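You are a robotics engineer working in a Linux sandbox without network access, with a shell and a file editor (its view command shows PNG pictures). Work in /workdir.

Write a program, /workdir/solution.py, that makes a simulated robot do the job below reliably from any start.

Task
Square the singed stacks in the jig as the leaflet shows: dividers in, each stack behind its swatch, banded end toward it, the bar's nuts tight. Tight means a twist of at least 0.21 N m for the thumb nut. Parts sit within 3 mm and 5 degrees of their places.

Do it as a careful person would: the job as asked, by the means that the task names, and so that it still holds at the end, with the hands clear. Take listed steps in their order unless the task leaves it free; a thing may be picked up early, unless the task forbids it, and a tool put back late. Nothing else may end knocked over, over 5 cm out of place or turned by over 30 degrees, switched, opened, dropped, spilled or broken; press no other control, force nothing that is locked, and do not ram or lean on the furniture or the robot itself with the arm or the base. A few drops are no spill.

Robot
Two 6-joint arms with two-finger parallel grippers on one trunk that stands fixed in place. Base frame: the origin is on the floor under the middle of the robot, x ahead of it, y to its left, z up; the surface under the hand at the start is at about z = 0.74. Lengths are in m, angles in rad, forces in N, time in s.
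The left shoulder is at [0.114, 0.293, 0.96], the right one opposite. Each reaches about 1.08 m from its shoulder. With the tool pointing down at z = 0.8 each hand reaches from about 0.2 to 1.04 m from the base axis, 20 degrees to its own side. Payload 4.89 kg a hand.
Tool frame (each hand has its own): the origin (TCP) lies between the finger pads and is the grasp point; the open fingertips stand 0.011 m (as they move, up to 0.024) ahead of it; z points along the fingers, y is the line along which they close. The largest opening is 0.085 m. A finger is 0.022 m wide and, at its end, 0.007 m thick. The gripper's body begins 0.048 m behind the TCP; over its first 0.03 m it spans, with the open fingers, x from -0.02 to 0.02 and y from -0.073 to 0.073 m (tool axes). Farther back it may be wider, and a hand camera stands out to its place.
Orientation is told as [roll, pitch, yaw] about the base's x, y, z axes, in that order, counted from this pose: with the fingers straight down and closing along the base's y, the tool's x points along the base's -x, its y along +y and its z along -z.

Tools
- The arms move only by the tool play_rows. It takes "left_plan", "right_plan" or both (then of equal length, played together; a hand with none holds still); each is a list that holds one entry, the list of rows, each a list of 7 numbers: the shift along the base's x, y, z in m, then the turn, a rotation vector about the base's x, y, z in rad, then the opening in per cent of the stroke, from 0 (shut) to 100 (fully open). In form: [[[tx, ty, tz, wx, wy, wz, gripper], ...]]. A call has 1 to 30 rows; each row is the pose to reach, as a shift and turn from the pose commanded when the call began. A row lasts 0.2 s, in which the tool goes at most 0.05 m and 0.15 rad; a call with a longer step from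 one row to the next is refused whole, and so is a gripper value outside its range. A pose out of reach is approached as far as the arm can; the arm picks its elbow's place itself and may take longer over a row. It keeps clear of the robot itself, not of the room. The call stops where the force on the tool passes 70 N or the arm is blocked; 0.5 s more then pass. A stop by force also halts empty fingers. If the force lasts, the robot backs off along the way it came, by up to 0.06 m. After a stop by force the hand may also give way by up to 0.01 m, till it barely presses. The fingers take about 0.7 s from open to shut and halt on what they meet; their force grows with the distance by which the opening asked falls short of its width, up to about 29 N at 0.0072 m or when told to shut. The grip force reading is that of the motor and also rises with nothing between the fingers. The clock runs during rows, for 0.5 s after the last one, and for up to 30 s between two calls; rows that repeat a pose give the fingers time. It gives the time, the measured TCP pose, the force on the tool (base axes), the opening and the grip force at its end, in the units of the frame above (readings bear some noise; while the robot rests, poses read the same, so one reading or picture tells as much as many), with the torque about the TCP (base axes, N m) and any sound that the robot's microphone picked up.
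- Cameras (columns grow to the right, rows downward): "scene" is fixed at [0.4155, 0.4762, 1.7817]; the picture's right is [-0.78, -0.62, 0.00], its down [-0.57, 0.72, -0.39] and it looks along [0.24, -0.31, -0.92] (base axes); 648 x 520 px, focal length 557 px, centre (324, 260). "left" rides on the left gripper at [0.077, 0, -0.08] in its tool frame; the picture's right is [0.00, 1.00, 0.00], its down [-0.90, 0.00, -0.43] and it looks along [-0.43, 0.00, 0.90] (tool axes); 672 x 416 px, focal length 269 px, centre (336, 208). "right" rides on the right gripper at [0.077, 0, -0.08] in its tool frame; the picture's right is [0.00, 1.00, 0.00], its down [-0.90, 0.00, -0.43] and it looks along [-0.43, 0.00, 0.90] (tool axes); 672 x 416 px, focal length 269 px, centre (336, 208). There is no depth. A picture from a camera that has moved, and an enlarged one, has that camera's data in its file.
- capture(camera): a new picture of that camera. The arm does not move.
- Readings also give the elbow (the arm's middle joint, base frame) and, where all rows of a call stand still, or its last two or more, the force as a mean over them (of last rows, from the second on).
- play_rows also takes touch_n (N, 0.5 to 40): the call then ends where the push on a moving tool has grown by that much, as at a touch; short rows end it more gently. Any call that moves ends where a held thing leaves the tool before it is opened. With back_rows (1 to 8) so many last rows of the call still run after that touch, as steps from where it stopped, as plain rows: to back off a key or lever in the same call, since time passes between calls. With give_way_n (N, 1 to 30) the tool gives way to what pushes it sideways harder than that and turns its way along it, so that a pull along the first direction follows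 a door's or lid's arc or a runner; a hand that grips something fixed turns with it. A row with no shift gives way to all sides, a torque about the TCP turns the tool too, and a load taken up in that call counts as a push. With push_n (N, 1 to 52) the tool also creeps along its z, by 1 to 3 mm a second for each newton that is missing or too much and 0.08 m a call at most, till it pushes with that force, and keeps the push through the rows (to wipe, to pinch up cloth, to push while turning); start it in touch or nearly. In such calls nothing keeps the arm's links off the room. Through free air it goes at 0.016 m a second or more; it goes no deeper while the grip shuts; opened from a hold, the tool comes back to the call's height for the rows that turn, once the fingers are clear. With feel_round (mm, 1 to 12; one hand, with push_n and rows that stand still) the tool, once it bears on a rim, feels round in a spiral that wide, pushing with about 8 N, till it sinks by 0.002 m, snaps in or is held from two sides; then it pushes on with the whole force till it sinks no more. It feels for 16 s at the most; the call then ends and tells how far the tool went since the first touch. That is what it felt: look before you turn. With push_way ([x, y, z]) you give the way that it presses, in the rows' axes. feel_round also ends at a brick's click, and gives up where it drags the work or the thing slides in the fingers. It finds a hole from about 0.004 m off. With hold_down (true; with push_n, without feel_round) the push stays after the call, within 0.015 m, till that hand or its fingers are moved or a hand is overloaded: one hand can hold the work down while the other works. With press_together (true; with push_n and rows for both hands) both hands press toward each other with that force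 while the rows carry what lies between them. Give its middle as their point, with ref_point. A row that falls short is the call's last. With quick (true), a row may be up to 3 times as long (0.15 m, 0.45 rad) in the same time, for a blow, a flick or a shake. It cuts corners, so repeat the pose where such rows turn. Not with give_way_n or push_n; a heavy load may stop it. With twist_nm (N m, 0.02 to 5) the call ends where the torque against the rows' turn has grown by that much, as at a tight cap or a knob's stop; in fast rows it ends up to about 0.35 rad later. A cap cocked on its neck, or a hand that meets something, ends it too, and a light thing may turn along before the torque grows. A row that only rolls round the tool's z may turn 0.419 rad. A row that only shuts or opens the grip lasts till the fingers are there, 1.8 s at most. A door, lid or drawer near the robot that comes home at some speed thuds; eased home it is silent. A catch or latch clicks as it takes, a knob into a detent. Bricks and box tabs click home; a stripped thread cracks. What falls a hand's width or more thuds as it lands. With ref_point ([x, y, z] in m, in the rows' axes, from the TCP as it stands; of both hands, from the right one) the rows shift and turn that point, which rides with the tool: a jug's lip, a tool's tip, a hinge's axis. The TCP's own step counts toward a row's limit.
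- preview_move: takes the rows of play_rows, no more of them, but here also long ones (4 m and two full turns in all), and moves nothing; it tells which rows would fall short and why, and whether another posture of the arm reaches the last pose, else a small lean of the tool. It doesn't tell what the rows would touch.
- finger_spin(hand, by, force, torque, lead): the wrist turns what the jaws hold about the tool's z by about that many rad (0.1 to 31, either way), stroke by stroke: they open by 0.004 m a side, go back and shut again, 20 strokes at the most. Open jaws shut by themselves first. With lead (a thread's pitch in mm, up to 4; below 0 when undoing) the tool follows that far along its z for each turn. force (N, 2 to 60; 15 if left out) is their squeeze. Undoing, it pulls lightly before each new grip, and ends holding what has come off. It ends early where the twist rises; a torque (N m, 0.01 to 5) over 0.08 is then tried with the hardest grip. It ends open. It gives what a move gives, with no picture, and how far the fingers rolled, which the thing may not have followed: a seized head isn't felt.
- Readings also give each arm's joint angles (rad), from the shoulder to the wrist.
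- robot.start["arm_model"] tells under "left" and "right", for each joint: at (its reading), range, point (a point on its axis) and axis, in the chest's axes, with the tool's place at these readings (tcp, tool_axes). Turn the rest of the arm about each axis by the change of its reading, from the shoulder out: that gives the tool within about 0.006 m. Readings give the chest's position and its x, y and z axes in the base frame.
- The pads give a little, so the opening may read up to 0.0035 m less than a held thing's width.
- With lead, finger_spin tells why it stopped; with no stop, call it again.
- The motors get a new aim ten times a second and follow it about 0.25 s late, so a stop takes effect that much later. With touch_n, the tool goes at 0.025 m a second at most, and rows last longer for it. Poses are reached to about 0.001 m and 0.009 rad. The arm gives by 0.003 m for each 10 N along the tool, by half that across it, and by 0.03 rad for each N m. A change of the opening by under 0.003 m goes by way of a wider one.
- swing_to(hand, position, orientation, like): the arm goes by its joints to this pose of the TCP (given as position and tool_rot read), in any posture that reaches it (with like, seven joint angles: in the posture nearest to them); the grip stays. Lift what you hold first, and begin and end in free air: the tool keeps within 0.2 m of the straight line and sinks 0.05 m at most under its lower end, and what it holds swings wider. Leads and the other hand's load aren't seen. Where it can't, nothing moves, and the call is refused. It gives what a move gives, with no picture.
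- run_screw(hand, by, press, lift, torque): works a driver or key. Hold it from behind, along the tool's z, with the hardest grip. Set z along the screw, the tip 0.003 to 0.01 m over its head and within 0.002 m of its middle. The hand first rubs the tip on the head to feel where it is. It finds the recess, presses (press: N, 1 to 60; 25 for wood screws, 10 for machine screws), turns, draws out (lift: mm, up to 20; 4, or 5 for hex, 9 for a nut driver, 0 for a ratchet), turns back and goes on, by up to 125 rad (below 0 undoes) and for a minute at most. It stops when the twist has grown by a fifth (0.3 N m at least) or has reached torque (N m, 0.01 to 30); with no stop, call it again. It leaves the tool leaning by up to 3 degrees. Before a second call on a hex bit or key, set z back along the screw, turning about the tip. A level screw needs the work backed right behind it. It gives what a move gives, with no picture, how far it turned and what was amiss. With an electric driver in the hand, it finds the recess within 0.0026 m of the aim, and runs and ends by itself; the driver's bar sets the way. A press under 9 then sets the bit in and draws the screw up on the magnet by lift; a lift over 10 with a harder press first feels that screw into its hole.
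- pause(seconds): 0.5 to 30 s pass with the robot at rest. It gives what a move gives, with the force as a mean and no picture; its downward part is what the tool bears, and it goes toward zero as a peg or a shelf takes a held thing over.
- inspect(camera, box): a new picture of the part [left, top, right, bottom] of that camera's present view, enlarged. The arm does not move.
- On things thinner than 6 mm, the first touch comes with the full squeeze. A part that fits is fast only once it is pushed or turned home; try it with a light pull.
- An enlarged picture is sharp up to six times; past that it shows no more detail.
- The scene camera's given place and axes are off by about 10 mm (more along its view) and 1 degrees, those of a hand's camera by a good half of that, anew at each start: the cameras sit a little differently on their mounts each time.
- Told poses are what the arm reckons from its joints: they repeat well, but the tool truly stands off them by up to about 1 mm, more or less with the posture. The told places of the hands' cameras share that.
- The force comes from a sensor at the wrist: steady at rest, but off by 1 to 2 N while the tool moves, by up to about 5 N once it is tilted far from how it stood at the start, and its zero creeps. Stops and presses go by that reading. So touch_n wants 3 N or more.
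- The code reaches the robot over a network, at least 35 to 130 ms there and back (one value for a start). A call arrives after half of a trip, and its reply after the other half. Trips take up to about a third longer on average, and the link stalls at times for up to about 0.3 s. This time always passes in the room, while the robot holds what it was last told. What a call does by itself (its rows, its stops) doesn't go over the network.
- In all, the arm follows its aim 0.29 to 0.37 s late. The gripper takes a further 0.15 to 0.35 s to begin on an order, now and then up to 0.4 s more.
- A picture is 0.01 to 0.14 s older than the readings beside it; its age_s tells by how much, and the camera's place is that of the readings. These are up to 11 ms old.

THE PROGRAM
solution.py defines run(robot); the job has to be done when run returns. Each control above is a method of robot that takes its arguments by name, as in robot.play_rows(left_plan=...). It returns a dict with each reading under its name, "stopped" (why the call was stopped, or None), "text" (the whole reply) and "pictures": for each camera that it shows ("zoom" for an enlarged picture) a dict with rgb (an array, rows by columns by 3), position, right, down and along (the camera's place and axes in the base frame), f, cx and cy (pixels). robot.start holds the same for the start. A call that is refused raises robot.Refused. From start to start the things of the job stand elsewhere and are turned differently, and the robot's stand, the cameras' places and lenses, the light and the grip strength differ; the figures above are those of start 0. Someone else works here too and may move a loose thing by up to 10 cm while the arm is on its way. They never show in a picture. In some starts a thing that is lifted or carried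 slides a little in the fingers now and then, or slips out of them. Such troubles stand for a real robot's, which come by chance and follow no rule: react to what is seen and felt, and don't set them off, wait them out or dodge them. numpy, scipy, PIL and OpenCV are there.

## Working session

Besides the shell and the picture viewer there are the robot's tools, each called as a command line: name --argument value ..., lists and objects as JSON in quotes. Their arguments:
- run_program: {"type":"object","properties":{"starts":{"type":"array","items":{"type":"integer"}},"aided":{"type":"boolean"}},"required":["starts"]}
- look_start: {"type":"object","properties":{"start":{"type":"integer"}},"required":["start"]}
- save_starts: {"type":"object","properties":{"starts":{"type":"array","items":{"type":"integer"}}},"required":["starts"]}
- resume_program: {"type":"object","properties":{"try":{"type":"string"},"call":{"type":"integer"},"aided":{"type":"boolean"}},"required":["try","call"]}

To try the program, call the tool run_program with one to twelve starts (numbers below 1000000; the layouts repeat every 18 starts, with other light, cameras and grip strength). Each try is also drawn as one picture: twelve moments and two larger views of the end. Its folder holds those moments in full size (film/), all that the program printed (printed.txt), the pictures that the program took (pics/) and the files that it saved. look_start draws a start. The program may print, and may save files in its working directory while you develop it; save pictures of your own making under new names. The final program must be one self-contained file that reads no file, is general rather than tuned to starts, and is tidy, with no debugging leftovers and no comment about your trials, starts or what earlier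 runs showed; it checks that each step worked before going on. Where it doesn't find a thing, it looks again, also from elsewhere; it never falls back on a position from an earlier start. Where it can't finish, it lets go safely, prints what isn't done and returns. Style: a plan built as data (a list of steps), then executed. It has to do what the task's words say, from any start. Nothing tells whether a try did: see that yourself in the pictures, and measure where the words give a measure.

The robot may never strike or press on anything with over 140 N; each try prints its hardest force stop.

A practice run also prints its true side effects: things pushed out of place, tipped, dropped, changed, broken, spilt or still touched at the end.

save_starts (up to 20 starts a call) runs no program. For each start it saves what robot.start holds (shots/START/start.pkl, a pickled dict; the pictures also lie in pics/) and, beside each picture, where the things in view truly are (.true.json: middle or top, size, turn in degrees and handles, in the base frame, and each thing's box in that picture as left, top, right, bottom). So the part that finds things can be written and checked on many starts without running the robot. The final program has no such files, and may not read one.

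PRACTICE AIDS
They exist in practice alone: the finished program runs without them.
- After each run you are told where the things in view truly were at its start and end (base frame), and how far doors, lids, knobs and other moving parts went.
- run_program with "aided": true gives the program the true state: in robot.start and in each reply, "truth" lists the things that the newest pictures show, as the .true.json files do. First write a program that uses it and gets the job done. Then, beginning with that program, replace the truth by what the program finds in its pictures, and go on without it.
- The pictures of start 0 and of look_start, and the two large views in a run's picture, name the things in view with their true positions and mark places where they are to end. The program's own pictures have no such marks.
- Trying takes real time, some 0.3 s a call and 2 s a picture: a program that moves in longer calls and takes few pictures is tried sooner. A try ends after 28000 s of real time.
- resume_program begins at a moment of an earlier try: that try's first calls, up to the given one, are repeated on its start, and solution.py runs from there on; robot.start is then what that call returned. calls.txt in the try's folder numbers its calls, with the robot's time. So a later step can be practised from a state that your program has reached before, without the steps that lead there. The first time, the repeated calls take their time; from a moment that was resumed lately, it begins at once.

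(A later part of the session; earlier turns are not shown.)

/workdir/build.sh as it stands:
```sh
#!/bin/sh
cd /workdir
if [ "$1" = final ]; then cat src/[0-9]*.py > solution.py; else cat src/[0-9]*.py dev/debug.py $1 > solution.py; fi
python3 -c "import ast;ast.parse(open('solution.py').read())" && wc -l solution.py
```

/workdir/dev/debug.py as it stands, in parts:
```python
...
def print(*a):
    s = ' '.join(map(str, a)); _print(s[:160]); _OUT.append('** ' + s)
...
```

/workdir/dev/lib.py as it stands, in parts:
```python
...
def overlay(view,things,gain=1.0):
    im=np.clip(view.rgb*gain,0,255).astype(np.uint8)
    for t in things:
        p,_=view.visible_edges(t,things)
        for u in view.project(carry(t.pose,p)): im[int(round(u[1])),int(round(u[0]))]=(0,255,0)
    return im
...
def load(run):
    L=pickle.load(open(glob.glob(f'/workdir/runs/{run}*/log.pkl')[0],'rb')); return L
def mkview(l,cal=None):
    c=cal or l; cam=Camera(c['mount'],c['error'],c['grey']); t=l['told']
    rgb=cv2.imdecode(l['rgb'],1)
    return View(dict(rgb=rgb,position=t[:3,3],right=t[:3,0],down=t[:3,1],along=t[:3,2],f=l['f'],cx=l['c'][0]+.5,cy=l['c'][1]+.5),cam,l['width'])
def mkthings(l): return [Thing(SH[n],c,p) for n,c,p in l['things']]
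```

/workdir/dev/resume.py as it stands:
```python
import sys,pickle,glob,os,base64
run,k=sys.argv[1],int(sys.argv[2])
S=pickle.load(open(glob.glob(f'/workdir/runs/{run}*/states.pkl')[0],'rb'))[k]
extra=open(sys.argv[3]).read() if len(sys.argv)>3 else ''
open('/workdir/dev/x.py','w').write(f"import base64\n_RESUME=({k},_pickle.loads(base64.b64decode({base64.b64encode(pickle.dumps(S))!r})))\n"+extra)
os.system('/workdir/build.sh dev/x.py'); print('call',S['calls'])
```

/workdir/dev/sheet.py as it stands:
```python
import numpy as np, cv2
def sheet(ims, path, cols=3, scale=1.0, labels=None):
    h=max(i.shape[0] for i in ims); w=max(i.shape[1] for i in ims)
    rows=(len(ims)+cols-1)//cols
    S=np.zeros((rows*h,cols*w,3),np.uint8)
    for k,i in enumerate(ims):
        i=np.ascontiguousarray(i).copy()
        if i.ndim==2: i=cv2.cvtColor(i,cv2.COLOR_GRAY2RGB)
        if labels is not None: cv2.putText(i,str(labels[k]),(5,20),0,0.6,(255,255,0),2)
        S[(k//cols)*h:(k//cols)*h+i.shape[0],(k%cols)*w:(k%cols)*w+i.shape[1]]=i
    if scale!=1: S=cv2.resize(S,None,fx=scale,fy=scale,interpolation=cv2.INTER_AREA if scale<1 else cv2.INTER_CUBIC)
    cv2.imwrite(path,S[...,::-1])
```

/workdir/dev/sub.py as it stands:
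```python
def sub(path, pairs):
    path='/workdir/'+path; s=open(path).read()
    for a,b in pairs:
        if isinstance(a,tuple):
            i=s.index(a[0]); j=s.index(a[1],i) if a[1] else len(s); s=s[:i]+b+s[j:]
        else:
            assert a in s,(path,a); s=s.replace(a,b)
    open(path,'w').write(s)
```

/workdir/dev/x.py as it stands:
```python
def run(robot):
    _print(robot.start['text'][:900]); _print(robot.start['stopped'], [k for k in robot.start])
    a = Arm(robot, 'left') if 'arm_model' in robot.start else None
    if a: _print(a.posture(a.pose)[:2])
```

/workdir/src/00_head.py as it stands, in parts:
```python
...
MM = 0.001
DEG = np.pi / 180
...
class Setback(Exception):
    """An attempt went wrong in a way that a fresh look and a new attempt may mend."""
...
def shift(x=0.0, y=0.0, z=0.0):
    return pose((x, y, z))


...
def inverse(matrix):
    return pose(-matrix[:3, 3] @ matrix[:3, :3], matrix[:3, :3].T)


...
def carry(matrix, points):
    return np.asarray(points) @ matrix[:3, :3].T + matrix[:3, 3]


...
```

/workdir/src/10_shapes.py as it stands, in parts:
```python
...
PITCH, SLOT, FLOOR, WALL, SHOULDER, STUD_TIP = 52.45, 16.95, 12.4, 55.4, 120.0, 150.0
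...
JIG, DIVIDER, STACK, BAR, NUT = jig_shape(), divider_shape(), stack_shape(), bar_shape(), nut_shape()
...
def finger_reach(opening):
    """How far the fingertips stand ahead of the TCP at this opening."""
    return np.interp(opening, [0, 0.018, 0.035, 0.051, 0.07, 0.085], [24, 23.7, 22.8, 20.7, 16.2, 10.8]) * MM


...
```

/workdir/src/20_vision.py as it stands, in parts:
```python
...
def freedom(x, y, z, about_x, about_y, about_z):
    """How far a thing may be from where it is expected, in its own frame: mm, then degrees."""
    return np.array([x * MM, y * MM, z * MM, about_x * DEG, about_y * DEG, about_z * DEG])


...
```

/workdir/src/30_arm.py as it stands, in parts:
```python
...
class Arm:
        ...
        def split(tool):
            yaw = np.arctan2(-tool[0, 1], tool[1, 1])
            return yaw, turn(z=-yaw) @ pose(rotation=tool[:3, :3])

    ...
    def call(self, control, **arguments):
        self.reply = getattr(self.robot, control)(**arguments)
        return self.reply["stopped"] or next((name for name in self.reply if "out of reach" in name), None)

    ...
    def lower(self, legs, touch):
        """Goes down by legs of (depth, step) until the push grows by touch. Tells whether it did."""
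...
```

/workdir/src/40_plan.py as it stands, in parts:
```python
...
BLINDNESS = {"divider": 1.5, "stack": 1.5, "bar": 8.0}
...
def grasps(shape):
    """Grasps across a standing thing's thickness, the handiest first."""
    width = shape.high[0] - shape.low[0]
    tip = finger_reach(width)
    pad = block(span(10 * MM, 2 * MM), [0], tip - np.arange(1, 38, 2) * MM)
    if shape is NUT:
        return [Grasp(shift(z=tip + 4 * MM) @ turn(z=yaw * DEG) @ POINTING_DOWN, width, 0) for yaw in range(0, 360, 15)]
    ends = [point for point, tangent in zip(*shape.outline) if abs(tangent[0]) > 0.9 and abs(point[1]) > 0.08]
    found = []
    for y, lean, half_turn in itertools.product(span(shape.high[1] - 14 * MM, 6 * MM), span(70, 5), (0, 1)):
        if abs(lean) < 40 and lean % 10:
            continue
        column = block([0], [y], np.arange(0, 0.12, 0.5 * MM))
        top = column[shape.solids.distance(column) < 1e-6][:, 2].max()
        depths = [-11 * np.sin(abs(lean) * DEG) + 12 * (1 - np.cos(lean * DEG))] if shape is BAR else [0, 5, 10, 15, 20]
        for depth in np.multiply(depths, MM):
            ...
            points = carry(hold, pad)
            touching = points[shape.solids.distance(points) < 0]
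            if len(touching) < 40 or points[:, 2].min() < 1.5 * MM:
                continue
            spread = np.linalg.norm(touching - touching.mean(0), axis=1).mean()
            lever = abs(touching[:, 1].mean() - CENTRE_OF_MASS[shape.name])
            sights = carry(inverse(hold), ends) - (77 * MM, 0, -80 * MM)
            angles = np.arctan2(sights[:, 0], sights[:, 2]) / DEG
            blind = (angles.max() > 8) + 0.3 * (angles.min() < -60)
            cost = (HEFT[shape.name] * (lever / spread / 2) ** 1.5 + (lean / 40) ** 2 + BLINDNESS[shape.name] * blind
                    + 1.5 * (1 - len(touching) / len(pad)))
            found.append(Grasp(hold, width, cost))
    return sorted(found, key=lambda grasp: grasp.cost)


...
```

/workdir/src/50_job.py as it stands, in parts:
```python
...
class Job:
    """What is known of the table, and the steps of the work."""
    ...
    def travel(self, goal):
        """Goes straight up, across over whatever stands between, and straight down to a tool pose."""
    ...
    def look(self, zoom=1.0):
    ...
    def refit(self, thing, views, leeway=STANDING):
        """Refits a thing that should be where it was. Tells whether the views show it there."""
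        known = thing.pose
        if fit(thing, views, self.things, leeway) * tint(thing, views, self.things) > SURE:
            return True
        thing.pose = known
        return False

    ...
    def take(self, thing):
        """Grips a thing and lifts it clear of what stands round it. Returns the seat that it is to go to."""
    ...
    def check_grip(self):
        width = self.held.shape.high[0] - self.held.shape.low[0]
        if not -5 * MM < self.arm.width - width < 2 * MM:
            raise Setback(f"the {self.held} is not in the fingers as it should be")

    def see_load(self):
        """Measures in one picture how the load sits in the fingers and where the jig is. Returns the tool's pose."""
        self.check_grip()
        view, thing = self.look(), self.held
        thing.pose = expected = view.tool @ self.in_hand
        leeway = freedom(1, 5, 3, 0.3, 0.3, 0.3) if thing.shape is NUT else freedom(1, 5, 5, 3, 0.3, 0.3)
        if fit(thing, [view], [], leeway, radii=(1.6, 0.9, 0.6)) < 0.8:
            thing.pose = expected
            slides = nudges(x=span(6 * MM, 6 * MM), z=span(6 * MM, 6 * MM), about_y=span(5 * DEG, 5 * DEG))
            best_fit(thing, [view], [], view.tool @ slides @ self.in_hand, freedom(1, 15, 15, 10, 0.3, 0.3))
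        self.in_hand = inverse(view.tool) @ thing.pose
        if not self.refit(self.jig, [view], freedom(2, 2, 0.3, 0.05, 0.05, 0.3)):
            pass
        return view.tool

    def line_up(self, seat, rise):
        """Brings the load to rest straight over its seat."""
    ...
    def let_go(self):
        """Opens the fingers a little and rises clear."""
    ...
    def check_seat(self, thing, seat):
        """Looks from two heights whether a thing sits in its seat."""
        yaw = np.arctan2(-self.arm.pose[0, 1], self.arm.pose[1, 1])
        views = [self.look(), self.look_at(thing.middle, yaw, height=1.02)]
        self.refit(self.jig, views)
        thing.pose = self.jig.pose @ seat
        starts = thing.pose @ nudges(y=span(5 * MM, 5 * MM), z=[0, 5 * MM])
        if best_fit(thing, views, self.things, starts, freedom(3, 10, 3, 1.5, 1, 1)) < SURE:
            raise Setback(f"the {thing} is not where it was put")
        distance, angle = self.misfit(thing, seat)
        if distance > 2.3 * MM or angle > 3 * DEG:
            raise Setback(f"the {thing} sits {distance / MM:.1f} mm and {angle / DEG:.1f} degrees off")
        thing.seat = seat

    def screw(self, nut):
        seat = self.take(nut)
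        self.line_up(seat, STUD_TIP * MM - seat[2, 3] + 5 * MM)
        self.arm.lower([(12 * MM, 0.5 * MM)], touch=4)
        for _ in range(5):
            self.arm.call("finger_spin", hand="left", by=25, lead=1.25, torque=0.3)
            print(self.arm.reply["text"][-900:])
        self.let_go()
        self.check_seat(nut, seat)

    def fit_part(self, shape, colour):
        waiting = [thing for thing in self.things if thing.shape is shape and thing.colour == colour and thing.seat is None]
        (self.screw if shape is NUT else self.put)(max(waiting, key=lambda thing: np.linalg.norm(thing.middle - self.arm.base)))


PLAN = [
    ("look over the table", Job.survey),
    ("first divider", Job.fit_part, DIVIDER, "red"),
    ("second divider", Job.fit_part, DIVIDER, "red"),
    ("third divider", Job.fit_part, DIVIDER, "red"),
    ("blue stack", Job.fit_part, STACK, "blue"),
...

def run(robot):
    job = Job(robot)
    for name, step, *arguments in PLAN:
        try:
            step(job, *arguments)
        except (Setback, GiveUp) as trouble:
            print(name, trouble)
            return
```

```bash
cd /workdir && cat > tmp/a.py <<'E'
import sys; sys.path.insert(0,'/workdir/dev')
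from sub import sub
sub('src/40_plan.py',[
("and abs(point[1]) > 0.08]","and 0.08 < abs(point[1]) < 0.13]"),
("""            blind = (angles.max() > 8) + 0.3 * (angles.min() < -60)
""","""            blind = BLINDNESS[shape.name] * (angles.max() > 8) + 0.45 * (angles.min() < -60)
"""),
("+ BLINDNESS[shape.name] * blind\n","+ blind\n"),
])
exec(open('/workdir/dev/lib.py').read())
for g in grasps(BAR)[:24:2]:
    z = g.hold[:3, 2]; tip = carry(g.hold, [0, 0, finger_reach(g.width)])
    print(f'cost={g.cost:.1f} tip y={tip[1] * 1e3:.0f} z={tip[2] * 1e3:.1f} lean={np.arctan2(z[1], -z[2]) / DEG:.0f} cam={g.hold[1, 0]:.1f}')
print(BAR.outline[0][-22:]*1e3, BAR.outline[1][-22:])
E
python3 tmp/a.py | head -14
cat > tmp/e1.py <<'E'
_lu = Job.line_up
def _line_up(self, seat, rise):
    if self.held.shape is BAR and not getattr(self, '_did', 0):
        self._did = 1
        self.travel(shift(z=rise) @ self.jig.pose @ shift(y=0.03) @ seat @ inverse(self.in_hand))
        self.look()
    return _lu(self, seat, rise)
Job.line_up = _line_up
E
python3 - <<'E'
import sys; sys.path.insert(0,'/workdir/dev')
from sub import sub
sub('src/50_job.py',[("""        if not self.refit(self.jig, [view], freedom(2, 2, 0.3, 0.05, 0.05, 0.3)):
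            pass
""","")])
E
python3 dev/resume.py 012_start3 8 tmp/e1.py
```

```text
cost=2.9 tip y=-18 z=7.5 lean=-30 cam=-0.9
cost=3.5 tip y=-24 z=7.5 lean=-30 cam=-0.9
cost=3.9 tip y=-10 z=11.5 lean=-60 cam=-0.5
cost=3.9 tip y=10 z=11.5 lean=60 cam=-0.5
cost=4.1 tip y=4 z=11.5 lean=60 cam=-0.5
cost=4.1 tip y=-4 z=11.5 lean=-60 cam=-0.5
cost=4.1 tip y=-30 z=7.5 lean=-30 cam=-0.9
cost=4.2 tip y=-16 z=11.5 lean=-60 cam=-0.5
cost=4.2 tip y=16 z=11.5 lean=60 cam=-0.5
cost=4.3 tip y=-34 z=5.8 lean=-20 cam=-0.9
cost=4.3 tip y=-11 z=12.0 lean=-65 cam=-0.4
cost=4.3 tip y=11 z=12.0 lean=65 cam=-0.4
[[  13.95   87.33   14.  ]
 [  13.95   99.81   14.  ]
1409 solution.py
call 152
```

resume_program --try "012_start3" --call 152

```text
start 3: the program ran to its end; ended at 888 s after 65 calls; force stops 0; side effects: none; picture: runs/013_start3/film.png
truly, at the start (base frame, m): squaring jig middle [0.761, 0.156, 0.815], turned -135.0 degrees; black lining stack middle [0.477, -0.053, 0.802], turned -133.0 degrees; blue lining stack middle [0.878, 0.384, 0.802], turned -133.0 degrees; grey lining stack middle [0.576, 0.052, 0.802], turned 47.0 degrees; brown lining stack middle [0.976, 0.49, 0.802], turned -133.0 degrees; divider middle [1.025, 0.542, 0.784], turned -133.0 degrees; divider middle [0.924, 0.434, 0.784], turned -133.0 degrees; divider middle [0.529, 0.003, 0.784], turned -133.0 degrees; clamp bar middle [0.403, -0.087, 0.756], turned -43.0 degrees; thumb nut middle [0.872, 0.586, 0.757], turned 137.0 degrees; thumb nut middle [0.774, 0.456, 0.757], turned 67.0 degrees; divider board middle [0.48, -0.006, 0.75], turned -133.0 degrees; squaring leaflet middle [0.92, -0.069, 0.873], turned -127.0 degrees
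truly, at the end (base frame, m): squaring jig middle [0.761, 0.156, 0.815], turned -135.0 degrees; black lining stack middle [0.817, 0.211, 0.807], turned -135.0 degrees; blue lining stack middle [0.78, 0.174, 0.807], turned -135.0 degrees; grey lining stack middle [0.743, 0.137, 0.807], turned -135.0 degrees; brown lining stack middle [0.705, 0.101, 0.807], turned -135.0 degrees; divider middle [0.798, 0.193, 0.789], turned -135.0 degrees; divider middle [0.761, 0.155, 0.789], turned -135.0 degrees; divider middle [0.724, 0.119, 0.789], turned -135.0 degrees; clamp bar middle [0.758, 0.16, 0.868], turned 45.0 degrees; thumb nut middle [0.671, 0.072, 0.883], turned 113.0 degrees; thumb nut middle [0.845, 0.245, 0.883], turned 29.0 degrees; stack board middle [0.93, 0.484, 0.75], turned -133.0 degrees; squaring leaflet middle [0.92, -0.069, 0.873], turned -127.0 degrees; sandal leaflet middle [0.471, -0.698, 0.983], turned -135.0 degrees
t: 517.5
left_position: [0.671, 0.0717, 0.9079]
left_tool_rot: [-0.011, 0.002, -2.875]
left_ft_force: [0.2, -0.2, -0.8]
left_mean force: [0.07, -0.18, -0.93]
le
t: 582.1
left_position: [0.6699, 0.0718, 0.9057]
left_tool_rot: [0.004, -0.005, -3.04]
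left_ft_force: [0.0, -0.5, -0.6]
left_mean force: [0.03, -0.19, -0.78]
le
t: 618.0
left_position: [0.6703, 0.0719, 0.9058]
left_tool_rot: [-0.003, 0.002, -0.384]
left_ft_force: [0.1, -0.2, -1.2]
left_mean force: [0.01, -0.3, -1.36]
le
t: 630.9
left_position: [0.6704, 0.0718, 0.9058]
left_tool_rot: [-0.002, 0.002, -0.412]
left_ft_force: [-0.3, -0.7, -1.2]
left_mean force: [-0.25, -0.38, -1.41]
t: 644.4
left_position: [0.6707, 0.0717, 0.9058]
left_tool_rot: [-0.004, 0.002, -0.443]
left_ft_force: [0.0, -0.4, -1.2]
left_mean force: [-0.24, -0.21, -1.2]
l
t: 749.6
left_position: [0.8444, 0.2461, 0.9088]
left_tool_rot: [0.008, -0.007, -2.695]
left_ft_force: [0.0, -0.2, -1.6]
left_mean force: [0.56, -0.47, -1.44]
l
t: 815.7
left_position: [0.8452, 0.2458, 0.9051]
left_tool_rot: [-0.01, -0.007, -2.684]
left_ft_force: [0.2, -0.2, -0.7]
left_mean force: [0.23, -0.26, -1.14]
l
t: 853.0
left_position: [0.8448, 0.2456, 0.905]
left_tool_rot: [0.003, 0.012, 0.203]
left_ft_force: [0.0, 0.0, -2.0]
left_mean force: [0.14, 0.08, -1.78]
left_f
t: 866.6
left_position: [0.8449, 0.2457, 0.9051]
left_tool_rot: [0.002, 0.012, 0.182]
left_ft_force: [0.2, -0.1, -1.6]
left_mean force: [0.26, 0.09, -1.69]
left
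t: 879.2
left_position: [0.8451, 0.2457, 0.9051]
left_tool_rot: [0.0, 0.012, 0.16]
left_ft_force: [0.1, 0.1, -1.8]
left_mean force: [0.3, -0.03, -1.58]
left_ft_
```

```bash
cd /workdir && grep -v '^left_\|^right_\|^chest\|^\*\* t:' runs/013_start3/log.txt | cut -c1-420 | head -120
```

```text
== step 8 at call 152
  best_grasp 0.3s steel bar cost=3.2 tip y=18 z=8 lean=30 cam=0.9
   [152] t=387 play l [19]  p=[397.  -82.1 822.9] w=85.2 F=[ 1.3  0.7 -1. ] T=[-5. 21. 14.]  
   [153] pic 0
  fit steel bar v[0] sup=1.00 tint=1.00 d=[ 0.  -0.1 -0.9 -0.1  0.  -0. ]
   [154] t=390 play l [3]  p=[397.1 -82.1 824.1] w=37.2 F=[ 1.9  0.5 -0.5] T=[-5. 26. 16.]  
   [155] t=391 play l [4]  p=[397.1 -82.1 824.1] w=37.2 F=[ 1.7  0.5 -0.6] T=[-5. 23. 14.]  
   [156] t=394 play l [10] {'touch_n': 6} p=[397.4 -82.5 776.4] w=37.2 F=[ 1.4  0.1 -0.2] T=[-3. 19. 12.]  
   [157] t=396 play l [4]  p=[397.4 -82.6 776.5] w=28.0 F=[ 1.3  0.  -0.4] T=[-3. 18. 11.]  
   [158] t=398 play l [5]  p=[397.5 -82.1 795.7] w=28.0 F=[ 1.3 -0.2 -3.9] T=[ 6. 21.  8.]  
   [159] t=403 play l [20]  p=[773.3 132.1 925.9] w=28.0 F=[ 0.6 -1.8 -5.1] T=[ 13.  23. -10.]  
   [160] pic 1
   [161] t=405 play l [8]  p=[752.5 154.4 926. ] w=28.0 F=[ 0.6 -1.9 -5. ] T=[ 13.  25. -11.]  
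   [162] pic 2
  fit steel bar v[2] sup=0.94 tint=1.00 d=[-0.6  1.8 -0.9 -0.5 -0.  -0.1]
  load in tool [-18.2  -0.6  22.4] in jig [  1.5  -3.7 163.8] tilt -0.0
   [163] t=407 play l [3]  p=[752.3 155.3 927.1] w=28.0 F=[ 0.8 -1.9 -5.3] T=[ 12.  30. -13.]  
   [164] t=411 play l [18] {'touch_n': 7} p=[752.6 155.  887.9] w=28.0 F=[ 0.6 -5.  -1.5] T=[  9.  26. -21.]  
   [165] t=414 play l [4]  p=[752.6 154.9 887.9] w=33.6 F=[ 0.9 -1.9 -2.4] T=[ 14.  28. -12.]  
   [166] t=416 play l [4]  p=[752.7 155.  916.3] w=33.6 F=[ 0.7 -1.7 -2.9] T=[  9.  28. -11.]  
   [167] t=418 play l [4]  p=[752.7 155.  916.4] w=85.2 F=[ 0.7 -1.7 -2.8] T=[  9.  28. -12.]  
   [168] pic 3
   [169] t=421 play l [10]  p=[ 751.7  154.3 1020.2] w=85.2 F=[ 0.3 -0.2 -1.8] T=[ 2.  8. -2.]  
   [170] pic 4
  fit wooden jig v[3, 4] sup=0.89 tint=1.00 d=[-0.   0.4  0.3 -0.1 -0.1 -0.1]
  best_fit 0.4s steel bar v[3, 4] sup=0.98 crisp=0.98
  misfit steel bar [ 0.9 -0.1 -2.1 -0.7  0.1  0. ]
== step 9 at call 171
  best_grasp 0.4s brass nut cost=0.0 tip y=0 z=4 lean=0 cam=0.0
   [171] t=427 play l [20]  p=[870.6 585.7 825.4] w=85.2 F=[ 0.1 -0.6 -0.6] T=[ 9. -1. -1.]  
   [172] pic 5
  fit brass nut v[5] sup=0.98 tint=1.00 d=[-0.  -0.3  0.1 -0.  -0.   0. ]
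   [173] t=429 play l [3]  p=[870.5 585.6 825.4] w=40.4 F=[ 0.5  0.  -0.6] T=[1. 6. 1.]  
   [174] t=431 play l [4]  p=[870.5 585.6 825.4] w=40.4 F=[ 0.3  0.2 -0.6] T=[-3.  3.  0.]  
   [175] t=434 play l [10] {'touch_n': 6} p=[870.4 585.5 776.7] w=40.4 F=[-0.4  0.3 -0.2] T=[-3. -5. -1.]  
   [176] t=436 play l [4]  p=[870.3 585.4 776.8] w=29.2 F=[-0.4 -0.4 -0.1] T=[ 0. -5. -2.]  
   [177] t=437 play l [5]  p=[870.6 586.  796.3] w=29.2 F=[ 0.  -0.1 -1.4] T=[ 2.  0. -2.]  
   [178] t=443 play l [22]  p=[669.6  70.9 923.2] w=29.2 F=[-0.1 -0.1 -0.9] T=[ 3. -2.  0.]  
   [179] pic 6
  fit brass nut v[6] sup=0.96 tint=1.00 d=[ 0.1 -0.6 -0.5  0.   0.   0. ]
  load in tool [-0.1 -0.6 27.6] in jig [123.8  -3.6 163.2] tilt -0.0
   [180] t=444 play l [3]  p=[669.6  72.  923. ] w=29.2 F=[ 0.   0.  -0.9] T=[ 1.  1. -1.]  
   [181] t=450 play l [24] {'touch_n': 4} p=[670.   71.8 910.8] w=29.2 F=[ 0.3 -0.4 -0.9] T=[ 2.  7. -1.]  
   [182] t=518 fing l [] {'hand': 'left', 'by': 25, 'lead': 1.25, 'torque': 0.3} p=[671.   71.7 907.9] w=44.4 F=[ 0.2 -0.2 -0.8] T=[ 3.  4. -1.]  {'fingers rolled': 18.85, 'strokes': 7}
fingers rolled: 18.85
strokes: 7
   [183] t=582 fing l [] {'hand': 'left', 'by': 25, 'lead': 1.25, 'torque': 0.3} p=[669.9  71.8 905.7] w=44.4 F=[ 0.  -0.5 -0.6] T=[8. 2. 0.]  {'fingers rolled': 15.882, 'strokes': 6}
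fingers rolled: 15.882
strokes: 6
   [184] t=618 fing l [] {'hand': 'left', 'by': 25, 'lead': 1.25, 'torque': 0.3} p=[670.3  71.9 905.8] w=44.4 F=[ 0.1 -0.2 -1.2] T=[ 3.  2. -2.] the twist at the wrist rose to the torque asked for {'fingers rolled': 3.473, 'strokes': 4}
fingers rolled: 3.473
strokes: 4
stopped: the twist at the wrist rose to the torque asked for
   [185] t=631 fing l [] {'hand': 'left', 'by': 25, 'lead': 1.25, 'torque': 0.3} p=[670.4  71.8 905.8] w=44.4 F=[-0.3 -0.7 -1.2] T=[10. -2. -1.] the twist at the wrist rose to the torque asked for {'fingers rolled': 0.0, 'strokes': 2}
fingers rolled: 0.0
strokes: 2
stopped: the twist at the wrist rose to the torque asked for
   [186] t=644 fing l [] {'hand': 'left', 'by': 25, 'lead': 1.25, 'torque': 0.3} p=[670.7  71.7 905.8] w=44.4 F=[ 0.  -0.4 -1.2] T=[6. 1. 0.] the twist at the wrist rose to the torque asked for {'fingers rolled': 0.0, 'strokes': 2}
fingers rolled: 0.0
strokes: 2
stopped: the twist at the wrist rose to the torque asked for
   [187] t=646 play l [4]  p=[670.7  71.7 905.8] w=35.6 F=[ 0.  -0.2 -1.4] T=[ 4. -1.  0.]  
   [188] t=648 play l [4]  p=[670.7  71.8 936.5] w=35.6 F=[ 0.2 -0.2 -2. ] T=[ 4.  4. -3.]  
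   [189] t=651 play l [4]  p=[670.7  71.7 936.4] w=85.2 F=[-0.2 -0.6 -1.8] T=[ 9. -1. -2.]  
   [190] pic 7
   [191] t=654 play l [9]  p=[ 670.1   71.5 1019.7] w=85.2 F=[ 0.1 -0.4 -2.7] T=[ 7.  8. -1.]  
   [192] pic 8
  fit wooden jig v[7, 8] sup=0.90 tint=1.00 d=[ 0.3 -0.  -0.6  0.   0.2 -0.1]
  best_fit 0.2s brass nut v[7, 8] sup=0.89 crisp=0.98
  misfit brass nut [ 0.7  0.1 -0.1 -0.2 -0.2 -0. ]
== step 10 at call 193
  best_grasp 0.2s brass nut cost=0.2 tip y=0 z=4 lean=0 cam=0.0
   [193] t=659 play l [18]  p=[772.6 455.8 825.9] w=85.2 F=[ 0.2 -0.5 -1.4] T=[ 6.  2. -1.]  
   [194] pic 9
  fit brass nut v[9] sup=1.00 tint=1.00 d=[ 0.   0.1 -0.  -0.  -0.   0. ]
   [195] t=661 play l [3]  p=[772.8 455.9 826.3] w=40.0 F=[ 0.2 -0.6 -1.5] T=[ 7.  2. -2.]  
   [196] t=663 play l [4]  p=[772.8 455.8 826.2] w=40.0 F=[ 0.3 -1.  -1.4] T=[14.  5. -1.]  
   [197] t=666 play l [10] {'touch_n': 6} p=[772.7 455.7 778.3] w=40.0 F=[-1.3 -1.1  2.9] T=[12.  4.  2.]  
   [198] t=668 play l [4]  p=[773.  456.2 778.3] w=29.2 F=[-0.5  0.9  3. ] T=[ 4.  4. -1.]  
   [199] t=669 play l [5]  p=[772.8 455.3 796.5] w=29.2 F=[ 0.   0.1 -2.5] T=[-1.  1. -2.]  
   [200] t=673 play l [14]  p=[843.4 244.5 921.9] w=29.2 F=[ 0.5 -0.1 -1.6] T=[2. 8. 0.]  
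   [201] pic 10
  fit brass nut v[10] sup=0.87 tint=1.00 d=[-0.2 -0.6 -2.3 -0.   0.  -0. ]
  load in tool [ 0.2 -0.6 29.4] in jig [-122.1   -4.2  160.8] tilt 0.2
   [202] t=674 play l [3]  p=[844.2 245.2 925.2] w=29.2 F=[ 0.   0.  -2.2] T=[-1. -2. -1.]  
   [203] pic 11
  fit brass nut v[11] sup=0.89 tint=1.00 d=[ 0.  -0.  -0.1 -0.   0.  -0. ]
  load in tool [ 0.2 -0.6 29.4] in jig [-123.3   -3.6  163.7] tilt 0.3
   [204] t=676 play l [3]  p=[844.3 244.9 923.7] w=29.2 F=[ 0.1  0.1 -1.9] T=[-1.  3. -1.]  
   [205] t=682 play l [24] {'touch_n': 4} p=[844.2 245.5 911.5] w=29.2 F=[ 0.9  0.6 -2.7] T=[2. 0. 1.] stopped in row 24 (left hand): the force on the tool changed by as much as was asked; the commanded pose now lies on the row's line, as far along as the tool got {'stopped in row 24 (left hand)': "the force on the tool changed by as much as was asked; the commanded pose now lies on the row's line, as far along as th
   [206] t=750 fing l [] {'hand': 'left', 'by': 25, 'lead': 1.25, 'torque': 0.3} p=[844.4 246.1 908.8] w=44.4 F=[ 0.  -0.2 -1.6] T=[2. 1. 0.]  {'fingers rolled': 18.151, 'strokes': 7}
fingers rolled: 18.151
strokes: 7
   [207] t=816 fing l [] {'hand': 'left', 'by': 25, 'lead': 1.25, 'torque': 0.3} p=[845.2 245.8 905.1] w=44.4 F=[ 0.2 -0.2 -0.7] T=[0. 3. 0.]  {'fingers rolled': 15.708, 'strokes': 6}
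fingers rolled: 15.708
strokes: 6
   [208] t=853 fing l [] {'hand': 'left', 'by': 25, 'lead': 1.25, 'torque': 0.3} p=[844.8 245.6 905. ] w=44.4 F=[ 0.  0. -2.] T=[-1.  0. -1.] the twist at the wrist rose to the torque asked for {'fingers rolled': 3.91, 'strokes': 4}
fingers rolled: 3.91
strokes: 4
stopped: the twist at the wrist rose to the torque asked for
   [209] t=867 fing l [] {'hand': 'left', 'by': 25, 'lead': 1.25, 'torque': 0.3} p=[844.9 245.7 905.1] w=44.8 F=[ 0.2 -0.1 -1.6] T=[ 1.  4. -1.] the twist at the wrist rose to the torque asked for {'fingers rolled': 0.0, 'strokes': 2}
fingers rolled: 0.0
strokes: 2
stopped: the twist at the wrist rose to the torque asked for
   [210] t=879 fing l [] {'hand': 'left', 'by': 25, 'lead': 1.25, 'torque': 0.3} p=[845.1 245.7 905.1] w=44.8 F=[ 0.1  0.1 -1.8] T=[-2.  3.  1.] the twist at the wrist rose to the torque asked for {'fingers rolled': 0.0, 'strokes': 2}
fingers rolled: 0.0
strokes: 2
stopped: the twist at the wrist rose to the torque asked for
   [211] t=881 play l [4]  p=[845.1 245.7 905.1] w=35.6 F=[ 0.2 -0.1 -1.5] T=[2. 3. 0.]  
   [212] t=883 play l [4]  p=[844.7 245.8 935. ] w=35.6 F=[ 0.5  0.1 -2. ] T=[-3.  7.  0.]  
   [213] t=885 play l [4]  p=[844.7 245.7 935. ] w=85.2 F=[ 0.3  0.1 -2.1] T=[-2.  5.  0.]  
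   [214] pic 12
   [215] t=888 play l [9]  p=[ 831.9  247.7 1020.2] w=85.2 F=[ 0.4 -0.4 -1.9] T=[4. 8. 0.]  
   [216] pic 13
  fit wooden jig v[12, 13] sup=0.82 tint=1.00 d=[ 0.1  0.1 -0.1  0.  -0.3  0.1]
  best_fit 0.2s brass nut v[12, 13] sup=0.78 crisp=0.94
  misfit brass nut [-0.   0.   0.6 -0.  -0.1  0. ]
```

View /workdir/runs/013_start3/film.png

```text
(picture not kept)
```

```bash
cd /workdir && cat > dev/show.py <<'E'
import sys; sys.path.insert(0,'/workdir/dev')
exec(open('/workdir/dev/lib.py').read())
run=sys.argv[1]; ids=[int(a) for a in sys.argv[2].split(',')]; opts=sys.argv[3] if len(sys.argv)>3 else ''
L=load(run); ims=[]
for i in ids:
    v=mkview(L[i]); g=1.5 if 'b' in opts else 1
    ims.append(overlay(v,mkthings(L[min(i+1,len(L)-1)]),g) if 'o' in opts else np.uint8(np.clip(v.rgb*g,0,255)))
    if ims[-1].shape[1]!=672: ims[-1]=cv2.resize(ims[-1],(672,416),interpolation=cv2.INTER_AREA)
sheet(ims,'/workdir/tmp/a.png',cols=min(len(ids),3 if 's' in opts else 2),scale=0.66 if 's' in opts else (2 if 'L' in opts else 1),labels=ids)
E
python3 dev/show.py 013 1,5,9,6
```

```text
(no output)
```

View /workdir/tmp/a.png

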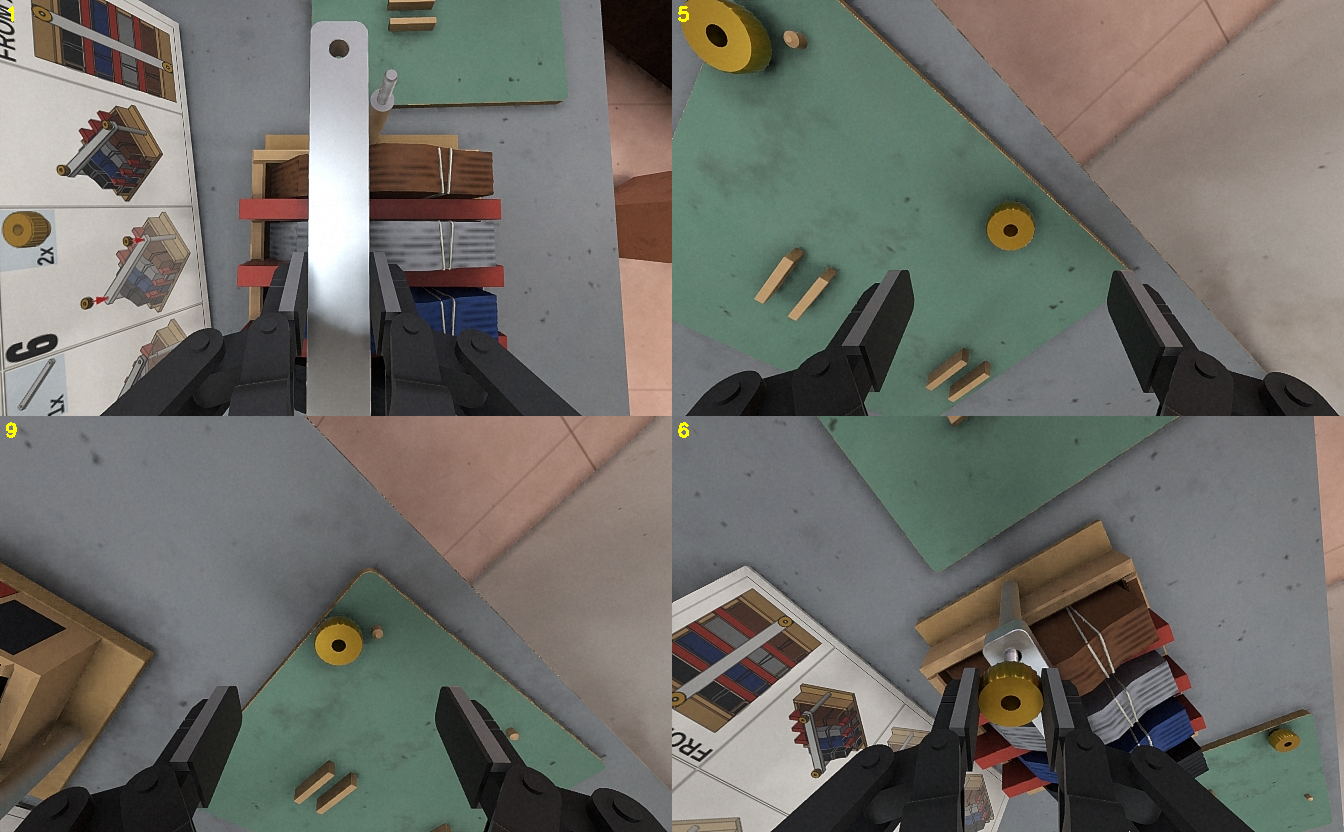

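```bash
cd /workdir && cat > tmp/a.py <<'E'
import sys; sys.path.insert(0,'/workdir/dev')
from sub import sub
sub('src/50_job.py',[
(("    def screw(self, nut):","    def fit_part"),'''    def screw(self, nut):
        seat = self.take(nut)
        mouth = STUD_TIP * MM - seat[2, 3]
        for _ in range(3):
            self.line_up(seat, mouth + 5 * MM)
            self.arm.lower([(mouth + 2 * MM, 0.7 * MM)], touch=4)
            self.check_grip()
            if (inverse(self.jig.pose @ seat) @ self.arm.pose @ self.in_hand)[2, 3] < mouth - 3 * MM:
                break
        else:
            raise Setback(f"the {nut} does not go onto its stud")
        for _ in range(6):
            stopped = self.arm.call("finger_spin", hand="left", by=31, lead=1.25, torque=0.3)
            if stopped:
                break
        self.let_go()
        self.check_seat(nut, seat)

'''),
("distance > 2.3 * MM","distance > 2.8 * MM"),
(("def run(robot):",None),'''def run(robot):
    job = Job(robot)
    for name, step, *arguments in PLAN:
        try:
            step(job, *arguments)
        except (Setback, GiveUp) as trouble:
            print(name, trouble)
            job.arm.call("pause", seconds=2)
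            job.look()
            return
'''),
])
E
python3 tmp/a.py && ./build.sh
```

```text
1409 solution.py
```

run_program --starts '[18,19,20,22,23,24]'

```text
start 18: the program ran to its end; ended at 800 s after 206 calls; force stops 0; side effects: none; picture: runs/014_start18/film.png
truly, at the start (base frame, m): squaring jig middle [0.746, 0.179, 0.815], turned 149.0 degrees; black lining stack middle [0.473, -0.057, 0.802], turned -132.0 degrees; blue lining stack middle [0.855, 0.349, 0.802], turned -134.0 degrees; grey lining stack middle [0.564, 0.063, 0.802], turned 65.0 degrees; brown lining stack middle [0.955, 0.453, 0.802], turned -134.0 degrees; divider middle [1.005, 0.504, 0.784], turned -134.0 degrees; divider middle [0.902, 0.398, 0.784], turned -134.0 degrees; divider middle [0.523, 0.0, 0.784], turned -132.0 degrees; clamp bar middle [0.4, -0.094, 0.756], turned -42.0 degrees; thumb nut middle [0.853, 0.552, 0.757], turned 136.0 degrees; thumb nut middle [0.73, 0.452, 0.757], turned -47.0 degrees; divider board middle [0.474, -0.01, 0.75], turned -132.0 degrees
truly, at the end (base frame, m): squaring jig middle [0.746, 0.179, 0.815], turned 149.0 degrees; black lining stack middle [0.814, 0.137, 0.807], turned 149.0 degrees; blue lining stack middle [0.769, 0.165, 0.807], turned 149.0 degrees; grey lining stack middle [0.724, 0.192, 0.807], turned 149.0 degrees; brown lining stack middle [0.678, 0.219, 0.807], turned 149.0 degrees; divider middle [0.791, 0.151, 0.789], turned 149.0 degrees; divider middle [0.746, 0.179, 0.789], turned 149.0 degrees; divider middle [0.701, 0.205, 0.789], turned 149.0 degrees; clamp bar middle [0.749, 0.182, 0.868], turned -31.0 degrees; thumb nut middle [0.854, 0.12, 0.883], turned 111.0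 degrees; thumb nut middle [0.642, 0.245, 0.883], turned -73.0 degrees; sandal leaflet middle [0.471, -0.698, 0.983], turned -135.0 degrees; divider board middle [0.474, -0.01, 0.75], turned -132.0 degrees; stack board middle [0.909, 0.448, 0.75], turned -134.0 degrees

start 19: the program ran to its end; ended at 159 s after 57 calls; force stops 0; side effects: none; picture: runs/014_start19/film.png
truly, at the start (base frame, m): squaring jig middle [0.796, 0.12, 0.815], turned -135.0 degrees; black lining stack middle [0.537, -0.078, 0.802], turned -140.0 degrees; blue lining stack middle [0.903, 0.29, 0.802], turned -138.0 degrees; grey lining stack middle [0.617, 0.005, 0.802], turned 39.0 degrees; brown lining stack middle [1.01, 0.386, 0.802], turned -138.0 degrees; divider middle [1.064, 0.434, 0.784], turned -138.0 degrees; divider middle [0.953, 0.336, 0.784], turned -138.0 degrees; divider middle [0.564, -0.038, 0.784], turned -141.0 degrees; clamp bar middle [0.427, -0.11, 0.756], turned -51.0 degrees; thumb nut middle [0.915, 0.492, 0.757], turned 132.0 degrees; thumb nut middle [0.808, 0.396, 0.757], turned 132.0 degrees; divider board middle [0.514, -0.04, 0.75], turned -141.0 degrees; squaring leaflet middle [0.955, -0.061, 0.873], turned -133.0 degrees
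truly, at the end (base frame, m): squaring jig middle [0.796, 0.12, 0.815], turned -135.0 degrees; black lining stack middle [0.537, -0.078, 0.802], turned -140.0 degrees; blue lining stack middle [0.903, 0.29, 0.802], turned -138.0 degrees; grey lining stack middle [0.617, 0.005, 0.802], turned 39.0 degrees; brown lining stack middle [1.01, 0.386, 0.802], turned -138.0 degrees; divider middle [0.834, 0.157, 0.789], turned -135.0 degrees; divider middle [0.796, 0.121, 0.789], turned -135.0 degrees; divider middle [0.564, -0.038, 0.784], turned -141.0 degrees; clamp bar middle [0.427, -0.11, 0.756], turned -51.0 degrees; thumb nut middle [0.915, 0.492, 0.757], turned 132.0 degrees; thumb nut middle [0.808, 0.396, 0.757], turned 132.0 degrees; squaring leaflet middle [0.955, -0.061, 0.873], turned -133.0 degrees; stack board middle [0.963, 0.385, 0.75], turned -138.0 degrees; divider board middle [0.514, -0.04, 0.75], turned -141.0 degrees; sandal leaflet middle [0.507, -0.733, 0.983], turned -135.0 degrees
second divider the red divider is not in the fingers as it should be

start 20: the program ran to its end; ended at 791 s after 207 calls; force stops 0; side effects: none; picture: runs/014_start20/film.png
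truly, at the start (base frame, m): squaring jig middle [0.761, 0.156, 0.815], turned -135.0 degrees; black lining stack middle [0.482, -0.06, 0.802], turned -133.0 degrees; blue lining stack middle [0.857, 0.357, 0.802], turned -145.0 degrees; grey lining stack middle [0.581, 0.045, 0.802], turned 47.0 degrees; brown lining stack middle [0.975, 0.439, 0.802], turned -145.0 degrees; divider middle [1.034, 0.48, 0.784], turned -145.0 degrees; divider middle [0.913, 0.396, 0.784], turned -145.0 degrees; divider middle [0.534, -0.004, 0.784], turned -133.0 degrees; clamp bar middle [0.408, -0.095, 0.756], turned -43.0 degrees; thumb nut middle [0.878, 0.566, 0.757], turned 68.0 degrees; thumb nut middle [0.752, 0.475, 0.757], turned -143.0 degrees; divider board middle [0.485, -0.013, 0.75], turned -133.0 degrees; squaring leaflet middle [0.91, -0.085, 0.873], turned -150.0 degrees
truly, at the end (base frame, m): squaring jig middle [0.76, 0.156, 0.815], turned -135.0 degrees; black lining stack middle [0.817, 0.212, 0.807], turned -135.0 degrees; blue lining stack middle [0.78, 0.175, 0.807], turned -135.0 degrees; grey lining stack middle [0.742, 0.137, 0.807], turned -135.0 degrees; brown lining stack middle [0.704, 0.1, 0.807], turned -135.0 degrees; divider middle [0.798, 0.193, 0.789], turned -135.0 degrees; divider middle [0.76, 0.156, 0.789], turned -135.0 degrees; divider middle [0.724, 0.118, 0.789], turned -135.0 degrees; clamp bar middle [0.758, 0.159, 0.868], turned 45.0 degrees; thumb nut middle [0.671, 0.072, 0.883], turned 33.0 degrees; thumb nut middle [0.845, 0.246, 0.883], turned 179.0 degrees; stack board middle [0.928, 0.443, 0.75], turned -145.0 degrees; squaring leaflet middle [0.91, -0.085, 0.873], turned -150.0 degrees; sandal leaflet middle [0.471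, -0.698, 0.983], turned -135.0 degrees

start 22: the program ran to its end; ended at 426 s after 178 calls; force stops 0; side effects: sq bar is still touched; picture: runs/014_start22/film.png
truly, at the start (base frame, m): squaring jig middle [0.75, 0.194, 0.815], turned 127.0 degrees; black lining stack middle [0.466, -0.041, 0.802], turned -141.0 degrees; blue lining stack middle [0.873, 0.361, 0.802], turned -132.0 degrees; grey lining stack middle [0.596, 0.061, 0.797], turned -108.0 degrees; brown lining stack middle [0.969, 0.468, 0.802], turned -132.0 degrees; divider middle [1.016, 0.522, 0.784], turned -132.0 degrees; divider middle [0.918, 0.412, 0.784], turned -132.0 degrees; divider middle [0.525, 0.008, 0.784], turned -141.0 degrees; clamp bar middle [0.388, -0.066, 0.756], turned -51.0 degrees; thumb nut middle [0.863, 0.563, 0.757], turned 138.0 degrees; thumb nut middle [0.777, 0.47, 0.757], turned 52.0 degrees; divider board middle [0.475, 0.005, 0.75], turned -141.0 degrees; squaring leaflet middle [0.881, -0.091, 0.873], turned -141.0 degrees
truly, at the end (base frame, m): squaring jig middle [0.75, 0.194, 0.815], turned 127.0 degrees; black lining stack middle [0.797, 0.131, 0.807], turned 126.0 degrees; blue lining stack middle [0.765, 0.174, 0.807], turned 127.0 degrees; grey lining stack middle [0.734, 0.216, 0.807], turned 127.0 degrees; brown lining stack middle [0.703, 0.257, 0.807], turned 127.0 degrees; divider middle [0.782, 0.153, 0.789], turned -53.0 degrees; divider middle [0.75, 0.195, 0.789], turned -53.0 degrees; divider middle [0.718, 0.236, 0.789], turned -54.0 degrees; clamp bar middle [0.756, 0.193, 0.898], turned -53.0 degrees; thumb nut middle [0.863, 0.563, 0.757], turned 138.0 degrees; thumb nut middle [0.777,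 0.47, 0.757], turned 52.0 degrees; squaring leaflet middle [0.881, -0.091, 0.873], turned -141.0 degrees; stack board middle [0.922, 0.461, 0.75], turned -132.0 degrees; divider board middle [0.475, 0.005, 0.75], turned -141.0 degrees; sandal leaflet middle [0.471, -0.698, 0.983], turned -135.0 degrees
clamp bar the steel bar does not go in

start 23: the program ran to its end; ended at 293 s after 120 calls; force stops 0; side effects: none; picture: runs/014_start23/film.png
truly, at the start (base frame, m): squaring jig middle [0.761, 0.156, 0.815], turned -135.0 degrees; black lining stack middle [0.493, -0.06, 0.802], turned -131.0 degrees; blue lining stack middle [0.869, 0.365, 0.802], turned -146.0 degrees; grey lining stack middle [0.586, 0.049, 0.802], turned 49.0 degrees; brown lining stack middle [0.989, 0.445, 0.802], turned -146.0 degrees; divider middle [1.049, 0.485, 0.784], turned -146.0 degrees; divider middle [0.926, 0.402, 0.784], turned -146.0 degrees; divider middle [0.542, -0.002, 0.784], turned -131.0 degrees; clamp bar middle [0.42, -0.098, 0.756], turned -41.0 degrees; thumb nut middle [0.91, 0.563, 0.757], turned 124.0 degrees; thumb nut middle [0.79, 0.483, 0.757], turned 124.0 degrees; divider board middle [0.493, -0.013, 0.75], turned -131.0 degrees
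truly, at the end (base frame, m): squaring jig middle [0.761, 0.156, 0.815], turned -135.0 degrees; black lining stack middle [0.817, 0.211, 0.807], turned -135.0 degrees; blue lining stack middle [0.78, 0.175, 0.807], turned -135.0 degrees; grey lining stack middle [0.586, 0.049, 0.802], turned 49.0 degrees; brown lining stack middle [0.885, 0.379, 0.802], turned -135.0 degrees; divider middle [0.798, 0.193, 0.789], turned -135.0 degrees; divider middle [0.761, 0.155, 0.789], turned -135.0 degrees; divider middle [0.724, 0.118, 0.789], turned -135.0 degrees; clamp bar middle [0.42, -0.098, 0.756], turned -41.0 degrees; thumb nut middle [0.91, 0.563, 0.757], turned 124.0 degrees; thumb nut middle [0.79, 0.483, 0.757], turned 124.0 degrees; squaring leaflet middle [0.975, 0.053, 0.873], turned -133.0 degrees; stack board middle [0.942, 0.45, 0.75], turned -146.0 degrees; sandal leaflet middle [0.471, -0.698, 0.983], turned -135.0 degrees
brown stack the arm was stopped on its way: stopped in row 12 (left hand): the held thing left the tool; the commanded pose is now the measured one

start 24: the program ran to its end; ended at 236 s after 90 calls; force stops 0; side effects: none; picture: runs/014_start24/film.png
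truly, at the start (base frame, m): squaring jig middle [0.761, 0.156, 0.815], turned -135.0 degrees; black lining stack middle [0.484, -0.065, 0.802], turned -135.0 degrees; blue lining stack middle [0.859, 0.363, 0.802], turned -138.0 degrees; grey lining stack middle [0.585, 0.037, 0.802], turned 45.0 degrees; brown lining stack middle [0.965, 0.461, 0.802], turned -138.0 degrees; divider middle [1.018, 0.509, 0.784], turned -138.0 degrees; divider middle [0.909, 0.409, 0.784], turned -138.0 degrees; divider middle [0.537, -0.011, 0.784], turned -135.0 degrees; clamp bar middle [0.409, -0.098, 0.756], turned -45.0 degrees; thumb nut middle [0.85, 0.562, 0.757], turned -11.0 degrees; thumb nut middle [0.763, 0.468, 0.757], turned 132.0 degrees; divider board middle [0.488, -0.018, 0.75], turned -135.0 degrees; squaring leaflet middle [0.947, -0.05, 0.873], turned -144.0 degrees
truly, at the end (base frame, m): squaring jig middle [0.761, 0.156, 0.815], turned -135.0 degrees; black lining stack middle [0.484, -0.065, 0.802], turned -135.0 degrees; blue lining stack middle [0.866, 0.451, 0.773], turned 143.0 degrees; grey lining stack middle [0.585, 0.037, 0.802], turned 45.0 degrees; brown lining stack middle [0.965, 0.461, 0.802], turned -138.0 degrees; divider middle [0.798, 0.193, 0.789], turned -135.0 degrees; divider middle [0.76, 0.156, 0.789], turned -135.0 degrees; divider middle [0.724, 0.118, 0.789], turned -135.0 degrees; clamp bar middle [0.409, -0.098, 0.756], turned -45.0 degrees; thumb nut middle [0.851, 0.562, 0.757], turned -11.0 degrees; thumb nut middle [0.762, 0.469, 0.757], turned 133.0 degrees; squaring leaflet middle [0.947, -0.05, 0.873], turned -144.0 degrees; stack board middle [0.918, 0.458, 0.75], turned -138.0 degrees; sandal leaflet middle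 [0.471, -0.698, 0.983], turned -135.0 degrees; divider board middle [0.488, -0.018, 0.75], turned -135.0 degrees
blue stack the arm was stopped on its way: stopped in row 14 (left hand): the held thing left the tool; the commanded pose is now the measured one
```

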